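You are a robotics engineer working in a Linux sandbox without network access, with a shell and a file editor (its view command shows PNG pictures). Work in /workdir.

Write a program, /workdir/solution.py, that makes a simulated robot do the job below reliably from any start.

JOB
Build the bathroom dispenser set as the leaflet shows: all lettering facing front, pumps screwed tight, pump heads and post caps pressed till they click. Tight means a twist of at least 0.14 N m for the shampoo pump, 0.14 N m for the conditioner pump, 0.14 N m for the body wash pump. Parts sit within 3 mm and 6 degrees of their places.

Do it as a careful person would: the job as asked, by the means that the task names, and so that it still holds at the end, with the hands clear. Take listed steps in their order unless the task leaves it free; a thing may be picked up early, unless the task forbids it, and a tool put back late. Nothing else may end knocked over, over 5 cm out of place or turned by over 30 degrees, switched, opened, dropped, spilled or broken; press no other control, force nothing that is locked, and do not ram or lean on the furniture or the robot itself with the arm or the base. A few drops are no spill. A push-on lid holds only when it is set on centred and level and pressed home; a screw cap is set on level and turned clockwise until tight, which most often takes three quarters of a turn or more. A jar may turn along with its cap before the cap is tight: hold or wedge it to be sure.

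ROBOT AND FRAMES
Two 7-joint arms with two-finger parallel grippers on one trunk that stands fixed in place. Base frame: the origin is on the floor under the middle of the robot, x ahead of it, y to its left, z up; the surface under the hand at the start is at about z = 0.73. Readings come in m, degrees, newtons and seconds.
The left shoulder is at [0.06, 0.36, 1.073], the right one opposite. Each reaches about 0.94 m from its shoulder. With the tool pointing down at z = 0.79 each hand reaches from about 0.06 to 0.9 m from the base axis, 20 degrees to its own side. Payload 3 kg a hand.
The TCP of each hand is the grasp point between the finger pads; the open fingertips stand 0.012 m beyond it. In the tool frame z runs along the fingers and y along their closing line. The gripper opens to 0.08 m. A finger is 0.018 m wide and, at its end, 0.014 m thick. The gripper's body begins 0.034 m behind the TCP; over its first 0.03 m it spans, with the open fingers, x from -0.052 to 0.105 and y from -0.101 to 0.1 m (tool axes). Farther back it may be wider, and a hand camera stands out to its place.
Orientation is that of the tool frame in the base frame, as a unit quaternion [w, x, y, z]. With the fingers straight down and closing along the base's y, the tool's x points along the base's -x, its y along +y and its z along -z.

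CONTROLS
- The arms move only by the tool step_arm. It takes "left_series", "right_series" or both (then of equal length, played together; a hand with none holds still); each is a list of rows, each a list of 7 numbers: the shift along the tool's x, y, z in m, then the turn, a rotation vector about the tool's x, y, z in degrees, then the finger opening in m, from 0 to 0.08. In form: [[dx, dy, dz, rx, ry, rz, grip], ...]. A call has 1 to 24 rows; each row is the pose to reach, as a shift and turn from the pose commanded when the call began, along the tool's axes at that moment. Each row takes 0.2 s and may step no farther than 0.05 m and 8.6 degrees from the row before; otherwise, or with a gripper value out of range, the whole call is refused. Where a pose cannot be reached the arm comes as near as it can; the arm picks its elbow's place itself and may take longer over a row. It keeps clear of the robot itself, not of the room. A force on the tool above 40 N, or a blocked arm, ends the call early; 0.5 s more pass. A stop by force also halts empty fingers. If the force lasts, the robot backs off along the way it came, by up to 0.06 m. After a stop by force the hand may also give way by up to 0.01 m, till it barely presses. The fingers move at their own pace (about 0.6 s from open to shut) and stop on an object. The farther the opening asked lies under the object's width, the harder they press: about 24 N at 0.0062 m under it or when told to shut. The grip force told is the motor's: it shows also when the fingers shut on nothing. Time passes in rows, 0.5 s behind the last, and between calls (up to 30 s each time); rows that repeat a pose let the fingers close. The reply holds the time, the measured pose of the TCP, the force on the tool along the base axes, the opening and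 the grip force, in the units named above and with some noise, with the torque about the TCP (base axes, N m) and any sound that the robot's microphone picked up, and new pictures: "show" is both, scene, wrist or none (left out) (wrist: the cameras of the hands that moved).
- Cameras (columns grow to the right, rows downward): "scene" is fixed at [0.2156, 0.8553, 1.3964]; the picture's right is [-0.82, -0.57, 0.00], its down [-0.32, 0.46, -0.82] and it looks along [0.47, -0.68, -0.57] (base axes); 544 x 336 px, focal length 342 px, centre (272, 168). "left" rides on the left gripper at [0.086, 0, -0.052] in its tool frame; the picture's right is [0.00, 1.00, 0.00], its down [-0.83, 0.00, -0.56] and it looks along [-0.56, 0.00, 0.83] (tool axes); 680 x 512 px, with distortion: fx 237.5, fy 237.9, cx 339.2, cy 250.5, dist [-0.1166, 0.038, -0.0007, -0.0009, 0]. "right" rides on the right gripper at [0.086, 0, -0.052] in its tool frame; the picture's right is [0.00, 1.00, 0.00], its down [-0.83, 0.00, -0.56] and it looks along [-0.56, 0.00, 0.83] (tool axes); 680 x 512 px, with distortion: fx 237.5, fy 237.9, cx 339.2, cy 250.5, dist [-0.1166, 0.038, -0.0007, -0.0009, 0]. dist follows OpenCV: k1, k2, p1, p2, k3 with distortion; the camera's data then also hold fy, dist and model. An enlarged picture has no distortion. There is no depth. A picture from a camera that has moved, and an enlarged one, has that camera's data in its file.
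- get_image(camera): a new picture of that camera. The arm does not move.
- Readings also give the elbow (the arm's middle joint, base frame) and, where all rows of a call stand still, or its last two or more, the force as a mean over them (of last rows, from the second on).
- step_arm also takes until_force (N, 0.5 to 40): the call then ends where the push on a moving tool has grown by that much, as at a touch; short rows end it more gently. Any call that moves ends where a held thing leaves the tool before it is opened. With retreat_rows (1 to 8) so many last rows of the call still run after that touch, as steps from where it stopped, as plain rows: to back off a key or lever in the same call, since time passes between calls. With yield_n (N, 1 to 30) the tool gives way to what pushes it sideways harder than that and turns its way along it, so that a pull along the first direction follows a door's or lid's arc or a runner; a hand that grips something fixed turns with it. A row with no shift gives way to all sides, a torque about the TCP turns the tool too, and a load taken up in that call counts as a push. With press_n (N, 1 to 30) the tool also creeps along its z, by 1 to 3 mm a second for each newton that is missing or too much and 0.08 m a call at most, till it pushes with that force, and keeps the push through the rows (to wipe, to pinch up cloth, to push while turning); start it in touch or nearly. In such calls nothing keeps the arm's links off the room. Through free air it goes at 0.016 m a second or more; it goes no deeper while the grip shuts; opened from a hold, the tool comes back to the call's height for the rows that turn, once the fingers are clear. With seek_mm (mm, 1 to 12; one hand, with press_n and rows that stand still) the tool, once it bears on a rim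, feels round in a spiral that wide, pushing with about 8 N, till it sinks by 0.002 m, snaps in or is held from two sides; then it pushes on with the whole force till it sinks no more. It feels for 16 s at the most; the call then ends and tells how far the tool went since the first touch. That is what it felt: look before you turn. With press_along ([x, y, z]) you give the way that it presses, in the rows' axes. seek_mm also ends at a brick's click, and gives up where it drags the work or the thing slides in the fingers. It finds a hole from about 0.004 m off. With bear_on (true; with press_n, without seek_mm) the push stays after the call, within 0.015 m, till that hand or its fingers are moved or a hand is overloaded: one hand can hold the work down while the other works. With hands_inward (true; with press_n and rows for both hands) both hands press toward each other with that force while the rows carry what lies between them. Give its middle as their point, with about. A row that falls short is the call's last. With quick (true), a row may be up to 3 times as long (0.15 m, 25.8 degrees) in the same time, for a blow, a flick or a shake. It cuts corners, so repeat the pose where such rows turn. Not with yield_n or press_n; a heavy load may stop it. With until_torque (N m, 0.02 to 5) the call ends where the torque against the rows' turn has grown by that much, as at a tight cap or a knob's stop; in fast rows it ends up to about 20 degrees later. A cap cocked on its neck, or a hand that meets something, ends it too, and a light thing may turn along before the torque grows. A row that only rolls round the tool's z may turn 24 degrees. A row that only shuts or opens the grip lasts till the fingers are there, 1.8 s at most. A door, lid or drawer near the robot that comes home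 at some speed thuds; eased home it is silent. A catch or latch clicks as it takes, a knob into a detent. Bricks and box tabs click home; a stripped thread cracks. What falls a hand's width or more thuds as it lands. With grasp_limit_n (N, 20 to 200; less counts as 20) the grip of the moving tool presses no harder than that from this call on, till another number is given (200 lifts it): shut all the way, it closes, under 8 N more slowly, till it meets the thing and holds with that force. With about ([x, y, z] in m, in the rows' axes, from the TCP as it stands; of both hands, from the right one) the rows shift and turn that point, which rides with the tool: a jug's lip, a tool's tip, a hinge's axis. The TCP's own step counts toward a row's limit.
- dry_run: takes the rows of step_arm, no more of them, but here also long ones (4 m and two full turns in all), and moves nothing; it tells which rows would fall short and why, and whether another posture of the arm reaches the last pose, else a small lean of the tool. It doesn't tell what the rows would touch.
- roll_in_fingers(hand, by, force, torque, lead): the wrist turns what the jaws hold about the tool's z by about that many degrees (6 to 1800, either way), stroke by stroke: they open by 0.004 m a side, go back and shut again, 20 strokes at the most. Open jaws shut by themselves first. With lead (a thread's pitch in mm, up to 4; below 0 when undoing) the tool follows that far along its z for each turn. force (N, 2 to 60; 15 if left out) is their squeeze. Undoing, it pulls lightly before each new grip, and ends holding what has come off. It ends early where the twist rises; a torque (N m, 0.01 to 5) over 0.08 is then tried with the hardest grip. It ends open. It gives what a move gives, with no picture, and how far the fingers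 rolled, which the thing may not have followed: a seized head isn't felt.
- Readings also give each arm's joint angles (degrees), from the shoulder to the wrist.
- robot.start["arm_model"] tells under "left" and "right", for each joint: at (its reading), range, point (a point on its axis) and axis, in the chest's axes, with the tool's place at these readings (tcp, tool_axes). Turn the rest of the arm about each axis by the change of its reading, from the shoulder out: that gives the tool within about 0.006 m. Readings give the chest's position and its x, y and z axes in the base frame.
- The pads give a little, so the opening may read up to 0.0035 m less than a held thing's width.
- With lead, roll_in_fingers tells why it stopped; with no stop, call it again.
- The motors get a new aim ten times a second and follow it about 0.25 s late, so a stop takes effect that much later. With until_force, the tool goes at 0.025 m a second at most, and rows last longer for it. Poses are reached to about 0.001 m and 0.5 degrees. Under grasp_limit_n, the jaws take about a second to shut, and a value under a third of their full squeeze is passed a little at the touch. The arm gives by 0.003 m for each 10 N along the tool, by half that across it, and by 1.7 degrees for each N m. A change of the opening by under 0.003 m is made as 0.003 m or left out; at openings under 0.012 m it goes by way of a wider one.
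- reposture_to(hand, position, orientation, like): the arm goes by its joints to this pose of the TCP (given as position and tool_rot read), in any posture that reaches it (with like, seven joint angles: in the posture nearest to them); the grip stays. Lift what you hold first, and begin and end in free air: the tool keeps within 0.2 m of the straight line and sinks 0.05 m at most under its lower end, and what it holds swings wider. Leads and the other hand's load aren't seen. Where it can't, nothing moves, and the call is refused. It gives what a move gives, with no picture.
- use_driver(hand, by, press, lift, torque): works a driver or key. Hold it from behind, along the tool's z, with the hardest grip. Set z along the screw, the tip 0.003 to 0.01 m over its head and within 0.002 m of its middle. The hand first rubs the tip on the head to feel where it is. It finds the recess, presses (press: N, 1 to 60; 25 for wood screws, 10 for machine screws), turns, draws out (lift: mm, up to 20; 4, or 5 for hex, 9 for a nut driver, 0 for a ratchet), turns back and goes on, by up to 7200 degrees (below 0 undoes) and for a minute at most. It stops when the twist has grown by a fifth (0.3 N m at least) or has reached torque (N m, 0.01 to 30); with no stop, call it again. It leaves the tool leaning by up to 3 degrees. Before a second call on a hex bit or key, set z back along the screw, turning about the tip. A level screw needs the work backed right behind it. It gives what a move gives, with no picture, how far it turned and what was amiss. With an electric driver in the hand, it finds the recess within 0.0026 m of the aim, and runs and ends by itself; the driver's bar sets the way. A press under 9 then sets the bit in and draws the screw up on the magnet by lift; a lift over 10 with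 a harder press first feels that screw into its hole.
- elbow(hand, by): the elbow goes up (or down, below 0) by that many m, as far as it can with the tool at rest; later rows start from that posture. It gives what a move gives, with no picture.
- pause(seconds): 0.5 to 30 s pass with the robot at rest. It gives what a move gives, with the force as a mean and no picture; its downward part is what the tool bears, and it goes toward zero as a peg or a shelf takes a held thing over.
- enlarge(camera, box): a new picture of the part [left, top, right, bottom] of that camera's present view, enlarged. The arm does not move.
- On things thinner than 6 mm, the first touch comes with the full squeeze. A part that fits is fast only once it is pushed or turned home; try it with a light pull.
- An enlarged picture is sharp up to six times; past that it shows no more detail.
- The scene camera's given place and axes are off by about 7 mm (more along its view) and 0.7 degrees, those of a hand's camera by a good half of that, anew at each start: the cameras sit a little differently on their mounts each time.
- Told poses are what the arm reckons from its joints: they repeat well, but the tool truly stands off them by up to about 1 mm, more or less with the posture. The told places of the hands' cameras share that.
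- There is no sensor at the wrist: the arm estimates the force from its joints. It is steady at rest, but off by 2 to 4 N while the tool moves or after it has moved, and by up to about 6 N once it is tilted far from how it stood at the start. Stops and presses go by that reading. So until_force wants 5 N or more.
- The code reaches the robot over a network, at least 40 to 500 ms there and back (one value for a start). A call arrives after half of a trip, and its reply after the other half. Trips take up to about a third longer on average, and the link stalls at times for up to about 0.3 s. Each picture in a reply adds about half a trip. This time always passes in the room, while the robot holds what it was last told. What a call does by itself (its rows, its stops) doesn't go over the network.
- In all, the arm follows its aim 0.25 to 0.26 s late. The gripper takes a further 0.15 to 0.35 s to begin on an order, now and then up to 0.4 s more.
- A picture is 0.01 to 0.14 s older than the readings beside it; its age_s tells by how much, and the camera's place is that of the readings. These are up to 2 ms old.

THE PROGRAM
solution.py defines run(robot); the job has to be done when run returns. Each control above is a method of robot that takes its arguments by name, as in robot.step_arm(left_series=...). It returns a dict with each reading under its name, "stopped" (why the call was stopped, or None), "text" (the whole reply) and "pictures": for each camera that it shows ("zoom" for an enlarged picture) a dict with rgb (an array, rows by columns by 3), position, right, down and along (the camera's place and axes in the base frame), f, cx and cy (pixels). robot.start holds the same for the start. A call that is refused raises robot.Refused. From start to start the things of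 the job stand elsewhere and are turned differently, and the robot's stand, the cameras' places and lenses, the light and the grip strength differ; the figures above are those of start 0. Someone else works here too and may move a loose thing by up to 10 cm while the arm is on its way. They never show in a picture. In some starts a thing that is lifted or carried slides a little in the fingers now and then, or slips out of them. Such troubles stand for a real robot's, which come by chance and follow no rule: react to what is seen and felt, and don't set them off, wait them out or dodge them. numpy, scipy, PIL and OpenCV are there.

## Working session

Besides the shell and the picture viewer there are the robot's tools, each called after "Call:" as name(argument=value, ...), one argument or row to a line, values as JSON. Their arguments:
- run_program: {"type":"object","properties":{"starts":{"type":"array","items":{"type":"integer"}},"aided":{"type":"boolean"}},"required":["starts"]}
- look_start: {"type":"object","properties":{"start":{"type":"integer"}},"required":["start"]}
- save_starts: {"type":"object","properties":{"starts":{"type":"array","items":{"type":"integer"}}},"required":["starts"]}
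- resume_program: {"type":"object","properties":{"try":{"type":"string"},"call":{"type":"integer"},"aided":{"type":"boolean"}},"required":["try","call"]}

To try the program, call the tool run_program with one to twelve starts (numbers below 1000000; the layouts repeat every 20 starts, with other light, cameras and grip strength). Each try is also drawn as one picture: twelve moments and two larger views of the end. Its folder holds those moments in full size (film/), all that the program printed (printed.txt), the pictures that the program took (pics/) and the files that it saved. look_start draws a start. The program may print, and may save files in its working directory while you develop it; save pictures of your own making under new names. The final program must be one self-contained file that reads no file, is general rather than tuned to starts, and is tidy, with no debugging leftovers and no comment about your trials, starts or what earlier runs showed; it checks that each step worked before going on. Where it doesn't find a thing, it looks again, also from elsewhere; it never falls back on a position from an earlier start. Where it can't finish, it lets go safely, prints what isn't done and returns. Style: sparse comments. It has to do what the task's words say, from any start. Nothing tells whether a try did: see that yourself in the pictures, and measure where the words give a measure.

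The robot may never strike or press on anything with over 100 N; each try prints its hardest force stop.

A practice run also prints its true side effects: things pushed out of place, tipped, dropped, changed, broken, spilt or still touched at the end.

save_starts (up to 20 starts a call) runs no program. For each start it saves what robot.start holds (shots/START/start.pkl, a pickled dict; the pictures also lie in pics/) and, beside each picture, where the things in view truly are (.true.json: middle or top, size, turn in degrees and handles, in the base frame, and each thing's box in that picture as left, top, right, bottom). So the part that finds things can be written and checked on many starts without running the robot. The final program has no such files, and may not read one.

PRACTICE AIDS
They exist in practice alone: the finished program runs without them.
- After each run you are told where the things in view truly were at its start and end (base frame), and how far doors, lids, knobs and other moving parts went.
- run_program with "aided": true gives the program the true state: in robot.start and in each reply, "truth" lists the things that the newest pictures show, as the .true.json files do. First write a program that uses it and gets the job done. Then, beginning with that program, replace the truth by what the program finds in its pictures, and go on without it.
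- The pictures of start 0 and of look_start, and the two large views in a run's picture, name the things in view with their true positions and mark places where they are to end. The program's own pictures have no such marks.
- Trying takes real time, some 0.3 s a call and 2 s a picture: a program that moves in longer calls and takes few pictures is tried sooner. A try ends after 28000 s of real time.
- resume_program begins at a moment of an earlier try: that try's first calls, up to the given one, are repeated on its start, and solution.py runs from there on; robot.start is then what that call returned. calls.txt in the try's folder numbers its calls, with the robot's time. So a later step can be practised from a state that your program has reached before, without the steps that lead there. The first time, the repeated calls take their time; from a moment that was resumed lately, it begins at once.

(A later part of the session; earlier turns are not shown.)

```bash
cd /workdir; ls; ls dev; cat dev/build.sh; wc -l dev/p[0-9]*; cat dev/p0_head.py dev/p1_fit.py
```

```text
dev
pics
runs
shots
solution.py
start0
CAL.pkl
L0.pkl
LEAF.pkl
build.sh
dv.py
hook.py
lay.py
m.py
p0_head.py
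p1_fit.py
p2_parts.py
p3_arm.py
p4_scene.py
t1.py
t10.py
t11.py
t12.py
t13.py
t14.py
t14f.py
t15.py
t16.py
t17.py
t18.py
t19.py
t2.py
t20.py
t21.py
t22.py
t23.py
t24.py
t3.py
t4.py
t5.py
t6.py
t7.py
t8.py
x1.py
x2.py
x3.py
x4.py
x5.py
x6.py
x7.py
x8.py
x_base.py
#!/bin/bash
# usage: build.sh [extra files...]   (no extras = production)
cd /workdir/dev
cat p[0-9]*_*.py "$@" > ../solution.py
python3 -m pyflakes ../solution.py 2>/dev/null | head
python3 -c "import ast;ast.parse(open('/workdir/solution.py').read())" && wc -l ../solution.py
   80 dev/p0_head.py
  272 dev/p1_fit.py
   74 dev/p2_parts.py
  196 dev/p3_arm.py
  128 dev/p4_scene.py
  750 total
"""Builds the bathroom dispenser set in the order of its leaflet."""
import functools
import itertools

import cv2
import numpy as np
from scipy import ndimage
from scipy.spatial.transform import Rotation

MM = 0.001
EX, EY, EZ = np.eye(3)
ZERO = np.zeros(3)


class Trouble(Exception):
    """A step did not work; it may be tried again."""


# ---------------------------------------------------------------- frames

def rot(vec):
    return Rotation.from_rotvec(vec).as_matrix()


def rotvec(R):
    return Rotation.from_matrix(R).as_rotvec()


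def frame(p=ZERO, R=None):
    T = np.eye(4)
    T[:3, 3] = p
    if R is not None:
        T[:3, :3] = R
    return T


def mm(x=0.0, y=0.0, z=0.0, yaw=0.0, pitch=0.0):
    """Frame from millimetres and degrees."""
    return frame(np.array([x, y, z]) * MM, rot(EZ * np.radians(yaw)) @ rot(EY * np.radians(pitch)))


def inv(T):
    return frame(-T[:3, :3].T @ T[:3, 3], T[:3, :3].T)


def apply(T, P):
    return np.asarray(P) @ T[:3, :3].T + T[:3, 3]


def nudged(T, d):
    """T shifted by d[:3] and turned by d[3:] in its own axes."""
    return T @ frame(d[:3], rot(d[3:6]))


def raised(T, dz):
    return frame(EZ * dz) @ T


def yaw_of(T):
    return np.degrees(np.arctan2(T[1, 0], T[0, 0]))


def tilt_of(T):
    return np.degrees(np.arccos(np.clip(T[2, 2], -1, 1)))


def wrap(a, period=360.0):
    return (a + period / 2) % period - period / 2


def unit(v):
    return v / (np.linalg.norm(v, axis=-1, keepdims=True) + 1e-12)


def apart(A, B):
    """Distance (m) and angle (degrees) between two frames."""
    return np.linalg.norm(A[:3, 3] - B[:3, 3]), np.degrees(np.linalg.norm(rotvec(A[:3, :3].T @ B[:3, :3])))


DOWN = frame(R=np.diag([-1.0, 1.0, -1.0]))


# ---------------------------------------------------------------- shapes and their fit to pictures

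class Shape:
    """Edges and solids of a part; built in millimetres, kept in metres."""

    def __init__(self, step=3.0):
        self.step = step
        self.rows, self.boxes, self.tubes = [], [], []
        self._table = None

    def _add(self, P, T, n1, n2, r, weight):
        for row in zip(P, *(np.broadcast_to(v, P.shape) for v in (T, n1, n2))):
            self.rows.append(np.concatenate([row[0] * MM, *row[1:], [r * MM, weight]]))
        return self

    def line(self, a, b, n1=EZ, n2=EZ, r=0.0, weight=1.0):
        a, b = np.array(a, float), np.array(b, float)
        n = max(2, int(round(np.linalg.norm(b - a) / self.step)))
        s = (np.arange(n)[:, None] + 0.8) / (n + 0.6)
        return self._add(a + s * (b - a), unit(b - a), n1, n2, r, weight)

    def ring(self, x, y, z, radius, up=1, out=0, r=0.0, weight=1.0):
        a = np.linspace(0, 2 * np.pi, max(24, int(6.3 * radius / self.step)), endpoint=False)
        e = np.stack([np.cos(a), np.sin(a), 0 * a], 1)
        P = np.array([x, y, z - up * r]) + e * (radius - r)
        return self._add(P, np.cross(EZ, e), EZ * up, e if out else EZ * up, r, weight)

    def window(self, x, y, z, w, d):
        c = [(x - w / 2, y - d / 2, z), (x + w / 2, y - d / 2, z), (x + w / 2, y + d / 2, z), (x - w / 2, y + d / 2, z)]
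        for i in range(4):
            self.line(c[i - 1], c[i])
        return self

    def box(self, x, y, z0, z1, w, d, r=0.0, foot=0.0, weight=1.0):
        c, h = np.array([x, y, (z0 + z1) / 2]), np.array([w, d, z1 - z0]) / 2
        self.boxes.append((c * MM, (h - 0.3 * r - 0.1) * MM))
        for k, si, sj in itertools.product(range(3), (-1, 1), (-1, 1)):
            n1, n2 = np.eye(3)[k - 1] * si, np.eye(3)[k - 2] * sj
            share = weight * (foot if min(n1[2], n2[2]) < 0 else 1.0)
            if share:
                mid, half = c + (n1 + n2) * (h - r), np.eye(3)[k] * (h - r)
                self.line(mid - half, mid + half, n1, n2, r, share)
        return self

    def tube(self, x, y, z0, z1, radius, r=0.0, top=1.0, foot=0.0, weight=1.0):
        self.tubes.append(np.array([x, y, z0 + 0.3 * r + 0.1, z1 - 0.3 * r - 0.1, radius - 0.3 * r - 0.15]) * MM)
        self.line((x, y, z0 + r), (x, y, z1 - r), ZERO, ZERO, radius, weight)
        for z, up, share in ((z1, 1, top), (z0, -1, foot)):
            if share:
                self.ring(x, y, z, radius, up, 1, r, share * weight)
        return self

    def hides(self, P, eye):
        """Which points lie behind a solid as seen from eye (own frame)."""
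        D = eye - P
        D = np.where(np.abs(D) < 1e-9, 1e-9, D)
        hit = np.zeros(len(P), bool)
        for c, h in self.boxes:
            a, b = (c - h - P) / D, (c + h - P) / D
            hit |= np.maximum(np.minimum(a, b).max(1), 0) < np.minimum(np.maximum(a, b).min(1), 1)
        for x, y, z0, z1, radius in self.tubes:
            Q = P[:, :2] - (x, y)
            dd, qd = (D[:, :2] ** 2).sum(1), (Q * D[:, :2]).sum(1)
            root = np.sqrt(np.maximum(qd ** 2 - dd * ((Q ** 2).sum(1) - radius ** 2), 0))
            a, b = (z0 - P[:, 2]) / D[:, 2], (z1 - P[:, 2]) / D[:, 2]
            near = np.maximum(np.maximum((-qd - root) / dd, np.minimum(a, b)), 0)
            hit |= near < np.minimum(np.minimum((-qd + root) / dd, np.maximum(a, b)), 1)
        return hit

    def distance(self, P):
        """Signed distance of the points (own frame) to the nearest solid."""
        spans = [np.abs(P - c) - h for c, h in self.boxes]
        for x, y, z0, z1, radius in self.tubes:
            spans.append(np.stack([np.hypot(P[:, 0] - x, P[:, 1] - y) - radius,
                                   np.abs(P[:, 2] - (z0 + z1) / 2) - (z1 - z0) / 2], 1))
        return np.min([np.linalg.norm(np.maximum(s, 0), axis=1) + np.minimum(s.max(1), 0) for s in spans], 0)

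    def outline(self, eye):
        """Points, tangents and weights of the edges that show from eye (own frame)."""
        if self._table is None:
            self._table = np.array(self.rows)
        E = self._table
        P, T, n1, n2, r, w = E[:, :3], E[:, 3:6], E[:, 6:9], E[:, 9:12], E[:, 12:13], E[:, 13]
        ray = unit(eye - P)
        side = unit(np.cross(T, ray))
        steep = np.abs((T * ray).sum(1)) < 0.97
        sharp = (r[:, 0] == 0) & (np.maximum((n1 * ray).sum(1), (n2 * ray).sum(1)) > 0.05)
        keep = [(P, sharp)]
        for s in (side, -side):
            keep.append((P + r * s, (r[:, 0] > 0) & (np.minimum((s * n1).sum(1), (s * n2).sum(1)) > -1e-6)))
        index = np.concatenate([np.nonzero(k & steep)[0] for _, k in keep])
        Q = np.concatenate([q[k & steep] for q, k in keep])
        seen = ~self.hides(Q, eye)
        return Q[seen], T[index][seen], w[index][seen]


class Lens:
    """A hand camera's told mount, and what the true one differs by."""
    SPREAD = np.array([3e-3] * 3 + [6e-3] * 3)

    def __init__(self, mount):
        self.mount, self.error, self.table = mount, np.zeros(6), np.zeros(3)


def camera_axes(pic):
    u, _, vt = np.linalg.svd(np.array([pic['right'], pic['down'], pic['along']], float).T)
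    return u @ vt


class View:
    """An undistorted picture, taken by a hand whose TCP stood at tcp."""

    def __init__(self, pic, lens, tcp, opening):
        self.rgb, self.lens, self.opening = pic['rgb'], lens, opening
        self.f, self.centre = float(pic['f']), np.array([pic['cx'], pic['cy']], float)
        self.tool = frame(tcp, camera_axes(pic) @ lens.mount[:3, :3].T)
        self.told = self.tool @ lens.mount
        self.size = np.array(self.rgb.shape[1::-1])
        self._blurs = {}

    def tone(self, blur=0.8):
        if blur not in self._blurs:
            self._blurs[blur] = cv2.GaussianBlur(self.rgb.astype(np.float32), (0, 0), blur)
        return self._blurs[blur]

    def pose(self, error=None):
        return nudged(self.told, self.lens.error if error is None else error)

    def eye(self):
        return self.pose()[:3, 3]

    def project(self, P, error=None):
        Q = apply(inv(self.pose(error)), P)
        return self.centre + self.f * Q[..., :2] / np.maximum(Q[..., 2:], 1e-3)

    def scale(self, P):
        """Pixels to the metre at P."""
        return self.f / max(apply(inv(self.pose()), P)[2], 0.02)

    def shows(self, P, margin=3, hand=True):
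        uv = self.project(P)
        ok = ((uv > margin) & (uv < self.size - 1 - margin)).all(-1)
        if hand and self.opening is not None:
            back = inv(self.tool)
            ok &= ~hand_screen(round(self.opening, 3)).hides(apply(back, P), apply(back, self.eye()))
        return ok

    def edges(self, shape, T, others=()):
        """The shape's visible edge points: own frame, pixels, pixel normals, weights."""
        eye = self.eye()
        Q, D, w = shape.outline(apply(inv(T), eye))
        P = apply(T, Q)
        ok = self.shows(P)
        for other, O in others:
            ok &= ~other.hides(apply(inv(O), P), apply(inv(O), eye))
        uv = self.project(P[ok])
        along = unit(self.project(apply(T, Q[ok] + 1e-4 * D[ok])) - uv)
        return Q[ok], uv, along[:, ::-1] * (1, -1), w[ok]


def sample(img, uv):
    flat = np.asarray(uv, np.float32).reshape(-1, 2)
    padded = np.resize(flat, (len(flat) // 1024 + 1, 1024, 2))
    out = cv2.remap(img, padded, None, cv2.INTER_LINEAR, borderMode=cv2.BORDER_REPLICATE)
    return out.reshape((-1,) + img.shape[2:])[:len(flat)].reshape(np.shape(uv)[:-1] + img.shape[2:])


def find_edges(view, uv, normal, reach):
    """Offsets (px) of the likeliest edges along the normals, and the trust in each."""
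    n = int(np.ceil(reach)) + 1
    across = uv[:, None] + np.arange(-n - 1, n + 2)[None, :, None] * normal[:, None]
    along = (normal[:, ::-1] * (1, -1))[:, None]
    strip = sum(sample(view.tone(), across + k * along) for k in (-1.5, 0, 1.5)) / 3
    g = np.sqrt((((strip[:, 2:] - strip[:, :-2]) / 2) ** 2).mean(-1))
    d = np.arange(-n + 1, n)
    mid = g[:, 1:-1]
    strength = ((mid >= g[:, :-2]) & (mid > g[:, 2:])) * mid / (strip[:, 2:-2].mean(-1) + 14)
    merit = strength / (strength + 0.06) * np.exp(-0.5 * (d / (0.7 * reach)) ** 2)
    k, i = merit.argmax(1), np.arange(len(uv))
    a, b, c = g[i, k], g[i, k + 1], g[i, k + 2]
    offset = d[k] + np.clip(0.5 * (c - a) / np.maximum(2 * b - a - c, 1e-6), -0.5, 0.5)
    return offset, strength[i, k] ** 2 / (strength[i, k] ** 2 + 0.03 ** 2)


class Sight:
    """A shape at a pose in some views. spread tells how far each of its six degrees of
    freedom may give (m, rad); others are the (shape, pose) pairs that may hide it."""

    def __init__(self, shape, pose, views, spread, others=(), weight=1.0):
        self.shape, self.pose, self.views, self.others, self.weight = shape, pose, views, others, weight
        self.spread = np.array(spread, float)
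        self.share = 0.0


def refine(sights, reach=(3, 2, 1.2, 0.8, 0.6), lens=None):
    """Moves the sights (and the lens, if given) onto the edges within reach (mm) of them.
    Leaves in each sight the share of its outline that was found."""
    spread = np.concatenate([s.spread for s in sights] + [Lens.SPREAD if lens else np.zeros(6)])
    active = np.nonzero(spread)[0]
    x = np.concatenate([np.zeros(6 * len(sights)), lens.error if lens else np.zeros(6)])
    starts = [s.pose for s in sights]
    for span in reach:
        found, totals = [], np.full(len(sights), 1e-9)
        for k, sight in enumerate(sights):
            for view in sight.views:
                Q, uv, normal, w = view.edges(sight.shape, sight.pose, sight.others)
                if len(Q):
                    px = max(1.5, span * MM * view.scale(apply(sight.pose, Q.mean(0))))
                    offset, trust = find_edges(view, uv, normal, px)
                    found.append((k, view, Q, uv + offset[:, None] * normal, normal, w * trust, px))
                    totals[k] += w.sum()
        if not found:
            return

        def misses(x):
            poses = [nudged(T, x[6 * k:6 * k + 6]) for k, T in enumerate(starts)]
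            return np.concatenate([((v.project(apply(poses[k], Q), x[-6:] if lens else None) - goal) * n).sum(1)
                                   for k, v, Q, goal, n, _, _ in found])

        owner = np.concatenate([np.full(len(f[2]), f[0]) for f in found])
        trust = np.concatenate([f[5] for f in found])
        width = np.concatenate([np.full(len(f[2]), 0.4 * f[6]) for f in found])
        weight = trust * np.array([s.weight for s in sights])[owner] / (3 * width) ** 2
        e = misses(x)
        J = np.stack([(misses(x + 1e-6 * np.eye(len(x))[i]) - e) / 1e-6 for i in active], 1)
        step = np.zeros(len(active))
        for _ in range(6):
            W = weight / (1 + ((e + J @ step) / width) ** 2) ** 2
            H = J.T @ (J * W[:, None]) + np.diag(spread[active] ** -2)
            step = -np.linalg.solve(H, J.T @ (W * e) + x[active] / spread[active] ** 2)
        x[active] += step
        near = trust * (np.abs(e + J @ step) < 2 * width)
        for k, sight in enumerate(sights):
            sight.pose = nudged(starts[k], x[6 * k:6 * k + 6])
            sight.share = near[owner == k].sum() / totals[k]
        if lens:
            lens.error = x[-6:].copy()


def fit(shape, pose, views, spread=(1, 1, 0, 0, 0, 1), reach=(3, 2, 1.2, 0.8, 0.6), others=()):
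    sight = Sight(shape, pose, views, spread, others)
    refine([sight], reach)
    return sight.pose, sight.share


def search(shape, poses, views, span, step, others=(), keep=1):
    """Best poses among those given, each shifted level by up to span (mm). Returns (score, pose) pairs."""
    ticks = np.arange(-int(span / step), int(span / step) + 1) * step * MM
    shifts = np.array([(x, y, 0) for x in ticks for y in ticks])
    slopes = []
    for view in views:
        blur = round(max(0.8, 0.45 * step * MM * view.scale(poses[0][:3, 3])), 1)
        tone = np.log(view.tone(blur) + 14)
        gx, gy = (cv2.Sobel(tone, -1, *k, ksize=1) * (blur + 0.6) / 2.8 for k in ((1, 0), (0, 1)))
        tensor = np.stack([(gx * gx).mean(2), 2 * (gx * gy).mean(2), (gy * gy).mean(2)], -1)
        slopes.append(tensor / (tensor[..., :1] + tensor[..., 2:] + 0.03 ** 2))
    ranked = []
    for T in poses:
        score, total = np.zeros(len(shifts)), 1e-9
        for view, slope in zip(views, slopes):
            Q, _, n, w = view.edges(shape, T, others)
            some = slice(None, None, len(Q) // 200 + 1)
            Q, n, w = Q[some], n[some], w[some]
            if len(Q):
                uv = view.project(apply(T, Q)[None] + shifts[:, None])
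                cos2 = np.stack([n[:, 0] ** 2 - n[:, 1] ** 2, 2 * n[:, 0] * n[:, 1], n[:, 1] ** 2 - n[:, 0] ** 2], 1)
                score += np.einsum('spk,pk->s', sample(slope, uv), cos2 * w[:, None])
                total += w.sum()
        ranked.append((score.max() / total, frame(shifts[score.argmax()]) @ T))
    return sorted(ranked, key=lambda pair: -pair[0])[:keep]
```

```bash
cd /workdir; cat dev/p2_parts.py dev/p3_arm.py
```

```text
# ---------------------------------------------------------------- the parts (mm, origin under the middle, front toward -y)

PITCH, POCKET_Y, FLOOR, SLOT_Y, POST_X, POST_TOP, PIN_TOP = 62.0, 16.0, 10.0, -41.0, 106.0, 108.7, 128.0
SHOULDER, NECK_TOP = 95.0, 122.0


def stand_shape():
    s = Shape(4).box(0, 0, 0, FLOOR, 240, 100, foot=0.3)
    s.box(0, 16.3, FLOOR, 34.6, 182.4, 57.6).box(0, SLOT_Y, FLOOR, 19.3, 180.2, 10.9)
    for x in (-PITCH, 0, PITCH):
        s.window(x, POCKET_Y, 34.6, 50.4, 50.4).window(x, SLOT_Y, 19.3, 51.9, 5.6)
    for x in (-POST_X, POST_X):
        s.tube(x, POCKET_Y, FLOOR, POST_TOP, 5.9).tube(x, POCKET_Y, POST_TOP, PIN_TOP - 0.6, 3.95, 1.3)
    return s


def bottle_shape(w=48, h=96.0, rv=5.5, rt=5.5, rb=5.5, neck=11.55, top=121.9, bore=8.35):
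    s = Shape(2.5).box(0, 0, 0, h - 0.5, w - 1, w - 1, 6, weight=0).tube(0, 0, h + 4, top, neck).ring(0, 0, top, bore)
    for out, along in ((EX, EY), (EY, -EX), (-EX, -EY), (-EY, EX)):
        corner = (out + along) * (w / 2 - rv)
        s.line(corner + 5 * EZ, corner + (h - 6) * EZ, out, along, rv)
        for z, up, r, weight in ((h - rt, EZ, rt, 1.5), (rb, -EZ, rb, 0.6)):
            middle = out * (w / 2 - r) + z * EZ
            s.line(middle - 19 * along, middle + 19 * along, out, up, r, weight)
    return s


def bar_shape(l=240, w=40, t=8, big=13.0, small=4.8):
    s = Shape(3).box(0, 0, 0, t, l, w, foot=0.5)
    for x, radius in ((-POST_X, small), (-PITCH, big), (0, big), (PITCH, big), (POST_X, small)):
        s.ring(x, 0, t, radius)
    return s


def cap_shape(r=9, h=15, top=19, r2=5):
    s = Shape(1).tube(0, 0, 0, h, r, foot=0.6)
    s.tubes.append(np.array([0, 0, h, top - 0.1, r2]) * MM)
    return s.ring(0, 0, top, r2)


def head_shape(r=12, z0=8.8, z1=20.4, f=2.8, skirt=8.8, l=35.8, w=8.1, s0=12.8, s1=18.1):
    s = Shape(1.2).tube(0, 0, z0, z1, r, f, foot=1).tube(0, 0, 0, z0, skirt, top=0, foot=0.5)
    return s.box(0, -(l + 8) / 2, s0, s1, w, l - 8, 1.0, foot=1)


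def pump_shape(r=15.53, h=16, r0=15.86, stem=4.55, top=36.8, r1=3.5, c=1.5, tube=2.7):
    s = Shape(1.5).tube(0, 0, 0, h, r, 0.6).ring(0, 0, 0, r0, -1, 1, weight=0.6)
    s.tube(0, 0, h, top - c, stem, top=0).ring(0, 0, top, r1)
    return s.tube(0, 0, -84, 0, tube, top=0, weight=0.2)


def plate_shape(l=50, t=4, h=28):
    return Shape(1.2).box(0, 0, 0, h, l, t, foot=0.3)


def pump_rack_shape(l=190, w=44, z0=92, z1=100, bw=64, bh=10, wall=10):
    s = Shape(4).box(0, 0, z0, z1, l, w, foot=0.5).box(0, 0, 0, bh, l, bw, foot=0.3)
    return s.box(-(l - wall) / 2, 0, bh, z0, wall, w).box((l - wall) / 2, 0, bh, z0, wall, w)


def plate_rack_shape(l=230, w=34, h=11, slot=5.2):
    s = Shape(4).box(0, 0, 0, h, l, w, foot=0.3)
    return s.line((-l / 2, slot / 2, h), (l / 2, slot / 2, h)).line((-l / 2, -slot / 2, h), (l / 2, -slot / 2, h))


def bar_rest_shape(x=74, t=10, w=50, h=12, spine=12, sh=5):
    return Shape(2).box(-x, 0, 0, h, t, w).box(x, 0, 0, h, t, w).box(0, 0, 0, sh, 2 * x, spine)


STAND, BOTTLE, BAR, CAP, HEAD = stand_shape(), bottle_shape(), bar_shape(), cap_shape(), head_shape()
PUMP, PLATE, PUMP_RACK, PLATE_RACK, BAR_REST = pump_shape(), plate_shape(), pump_rack_shape(), plate_rack_shape(), bar_rest_shape()
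LEAFLET, LEAFLET_LEAN = Shape(100).box(0, 30, 0, 314, 421, 60), frame(R=rot(-EX * np.radians(29)))


# ---------------------------------------------------------------- the arms

def finger_edges(opening):
    """Edges of the two fingers as the hand camera sees them, in the tool frame."""
    shape = Shape(0.7)
    for a, b in (((7.40, 2.5, 10.67), (7.40, 7.0, 10.67)), ((-9.00, 1.5, -5.40), (-9.00, 6.0, -5.40)),
                 ((9.12, 9.36, -4.8), (8.89, 9.45, 7.7)), ((7.0, 7.92, -6.25), (-7.0, 7.93, -6.24)),
                 ((8.93, 14.38, -3.8), (8.73, 14.42, 7.2)), ((9.09, 16.34, -7.34), (9.89, 21.63, -16.41)),
                 ((-9.16, 8.99, -7.58), (-9.83, 14.08, -16.54))):
        for side in (-1, 1):
            shape.line(*[(x, side * (opening * 500 + y), z) for x, y, z in (a, b)], EX, EX)
    return shape


@functools.lru_cache(maxsize=None)
def hand_screen(opening):
    """The parts of the hand that hide things from its own camera."""
    shape, half = Shape(100).box(0, 0, -100, -33, 46, 206), opening * 500
    for side in (-1, 1):
        shape.box(0, side * (half + 7.5), -7, 12.5, 20, 16).box(0, side * (half + 15), -20, -6, 22, 18)
        shape.box(0, side * (half + 21), -35, -19, 23, 16)
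    return shape


def skin(x0, x1, y0, y1, z0, z1, step):
    """Points on the faces of a box (mm in, m out)."""
    axes = [np.linspace(a, b, int(np.ceil(abs(b - a) / step)) + 1) for a, b in ((x0, x1), (y0, y1), (z0, z1))]
    grid = np.stack(np.meshgrid(*axes, indexing='ij'), -1)
    shell = np.ones(grid.shape[:3], bool)
    shell[1:-1, 1:-1, 1:-1] = False
    return grid[shell] * MM


@functools.lru_cache(maxsize=None)
def hand_skin(opening):
    """Points on the hand's surface, in the tool frame."""
    half = opening * 500
    parts = [skin(-22, 22, -102, 102, -100, -34, 8), skin(-30, 30, -102, 102, -140, -100, 14),
             skin(-52, -28, -17, 17, -85, -46, 8), skin(70, 105, -16, 16, -68, -34, 8),
             skin(22, 70, -6, 6, -100, -55, 12)]
    turn = np.linspace(0, 2 * np.pi, 24, endpoint=False)
    for z, radius in ((-100, 45), (-115, 45), (-130, 45), (-150, 47), (-180, 55), (-220, 60), (-270, 60)):
        parts.append(np.stack([radius * np.cos(turn), radius * np.sin(turn), 0 * turn + z], 1) * MM)
    for side in (-1, 1):
        for y0, y1, z0, z1 in ((0, 14.5, -6, 11.5), (8, 22, -18, -12), (14, 28, -34, -26)):
            parts.append(skin(-9, 9, side * (half + y0), side * (half + y1), z0, z1, 5))
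    return np.concatenate(parts)


def closing_yaw(T):
    return np.degrees(np.arctan2(-T[0, 1], T[1, 1]))


class Arm:
    """One arm. aim is the pose last commanded, pose the one last measured."""

    def __init__(self, robot, side):
        self.robot, self.side, self.sign = robot, side, 1 if side == 'left' else -1
        start = robot.start
        self.note(start)
        self.aim, self.samples = self.pose, 3
        self.opening = round(self.width, 3)
        self.shoulder = np.array(start['chest position']) + start['arm_model'][side]['point'][0]
        pic = start['pictures'][side]
        self.lens = Lens(inv(self.pose) @ frame(pic['position'], camera_axes(pic)))
        self.matrix = np.array([[pic['f'], 0, pic['cx']], [0, pic.get('fy', pic['f']), pic['cy']], [0, 0, 1]])
        self.dist = np.array(pic.get('dist', np.zeros(5)), float)
        self.size = np.array(pic['rgb'].shape[1::-1])

    def note(self, reply):
        def read(name):
            return np.array(reply[f'{self.side}_{name}'], float)

        self.pose = frame(read('position'), Rotation.from_quat(np.roll(read('tool_rot'), -1)).as_matrix())
        self.force, self.torque, self.joints = read('wrist_force'), read('torque'), read('joint angles')
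        self.width, self.squeeze = float(read('gripper_width')), float(read('gripper_force'))
        self.reply = reply
        return reply

    def resync(self):
        self.aim, self.samples = self.pose, 1

    # ---- reach

    def bearing(self, T):
        d = T[:3, 3] - 0.2 * T[:3, 2] - self.shoulder
        return np.degrees(np.arctan2(d[1], d[0]))

    def roll(self, T):
        """How far the last joint stands from the middle of its range at this pose."""
        return wrap(closing_yaw(T) - self.bearing(T) + 45 * self.sign)

    def stretch(self, T):
        """Distance from the shoulder to the wrist."""
        d = T[:3, 3] - 0.207 * T[:3, 2] - self.shoulder
        along = d @ T[:3, 2]
        return np.hypot(along, np.linalg.norm(d - along * T[:3, 2]) - 0.088)

    def slack(self, T):
        """Room left before a limit of the arm; below zero the pose is out of reach."""
        stretch = self.stretch(T)
        return min((0.708 - stretch) / 0.04, (stretch - 0.235) / 0.05, (156 - abs(self.roll(T))) / 20)

    # ---- motion

    def line(self, start, goal, step=0.045, eased=True):
        """Poses from start to goal, turning the way that the last joint allows."""
        yaws = [self.roll(T) + self.bearing(T) - 45 * self.sign for T in (start, goal)]
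        leans = [rot(-EZ * np.radians(yaw)) @ T[:3, :3] for yaw, T in zip(yaws, (start, goal))]
        swing = rotvec(leans[0].T @ leans[1])
        shift = goal[:3, 3] - start[:3, 3]
        size = max(np.linalg.norm(shift) / step, (abs(yaws[1] - yaws[0]) + np.degrees(np.linalg.norm(swing))) / 8.2)
        eased = eased and size > 0.6
        count = max(1, int(np.ceil(size * (1.5 if eased else 1))))
        s = np.arange(1, count + 1) / count
        return [frame(start[:3, 3] + k * shift,
                      rot(EZ * np.radians(yaws[0] + k * (yaws[1] - yaws[0]))) @ leans[0] @ rot(k * swing))
                for k in (s * s * (3 - 2 * s) if eased else s)]

    def rows(self, poses):
        back = inv(self.aim)
        return [[round(float(v), 5) for v in (*D[:3, 3], *np.degrees(rotvec(D[:3, :3])), self.opening)]
                for D in (back @ T for T in poses)]

    def play(self, poses, **options):
        """Runs through the poses. Returns why it stopped, or None."""
        for first in range(0, len(poses), 21):
            chunk = poses[first:first + 21]
            reply = self.note(self.robot.step_arm(**{self.side + '_series': self.rows(chunk)}, **options))
            if reply['stopped'] or 'press_n' in options or 'yield_n' in options:
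                self.resync()
                return reply['stopped']
            self.aim = chunk[-1]
        return None

    def go(self, *goals, step=0.045):
        """Moves through free air by straight lines and comes to rest."""
        poses = [self.aim]
        for goal in goals:
            if max(np.array(apart(poses[-1], goal)) / (1e-4, 0.02)) > 1:
                poses += self.line(poses[-1], goal, step)
        stopped = self.play(poses[1:] + [poses[-1]] * 3)
        if stopped:
            raise Trouble(f'the {self.side} arm was stopped: {stopped}')
        off, turn = apart(self.pose, self.aim)
        if off > 0.008 or turn > 2.5:
            self.resync()
            raise Trouble(f'the {self.side} arm fell short by {off / MM:.0f} mm and {turn:.0f} degrees')
        if abs(self.force[2]) < 8:
            self.samples = min(self.samples + 1, 6)
            D = inv(self.aim) @ self.pose
            self.aim = nudged(self.aim, np.concatenate([D[:3, 3], rotvec(D[:3, :3])]) / self.samples)

    def grip(self, opening, **options):
        self.opening = float(np.clip(opening, 0, 0.08))
        self.play([self.aim] * 4, **options)

    def rest(self, seconds=0.5):
        self.note(self.robot.pause(seconds=seconds))

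    def unwind(self):
        """Brings the arm back to its usual posture if the shoulder has swung round."""
        if max(abs(self.joints[0]), abs(self.joints[2])) > 95:
            like = [-self.sign * self.bearing(self.aim), 5, 0, 125, 0, 55, self.sign * self.roll(self.aim) - 45]
            x, y, z, w = Rotation.from_matrix(self.aim[:3, :3]).as_quat()
            try:
                self.note(self.robot.reposture_to(hand=self.side, position=self.aim[:3, 3].tolist(),
                                                  orientation=[float(v) for v in (w, x, y, z)],
                                                  like=[float(v) for v in like]))
            except self.robot.Refused:
                return
            self.samples = 2

    # ---- seeing

    def look(self, points=None, box=None):
        """An enlarged picture of the box, or of the part of the view that holds the points."""
        if box is None:
            Q = apply(inv(nudged(self.pose @ self.lens.mount, self.lens.error)), points)
            Q = np.c_[np.clip(Q[:, :2] / np.maximum(Q[:, 2:], 0.01), -1.7, 1.7), np.ones(len(Q))]
            uv = cv2.projectPoints(Q, ZERO, ZERO, self.matrix, self.dist)[0].reshape(-1, 2)
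            low, high = np.clip(uv.min(0), 0, self.size), np.clip(uv.max(0), 0, self.size)
            half = self.size / 2 * np.clip(((high - low + 8) / self.size).max(), 1 / 6, 1)
            middle = np.clip((low + high) / 2, half, self.size - half)
            box = [*(middle - half), *(middle + half)]
        reply = self.robot.enlarge(camera=self.side, box=[int(round(v)) for v in box])
        return View(reply['pictures']['zoom'], self.lens, self.pose[:3, 3], self.width)

    def facing(self, point, distance, yaw, pitch=0.0, off=15.0):
        """Tool pose that has the point at this distance from the camera, off degrees above its axis."""
        T = mm(yaw=yaw, pitch=pitch) @ DOWN
        camera = T @ self.lens.mount
        ray = camera[:3, :3] @ (0, -np.sin(np.radians(off)), np.cos(np.radians(off)))
        return frame(point - distance * ray - camera[:3, 3]) @ T
```

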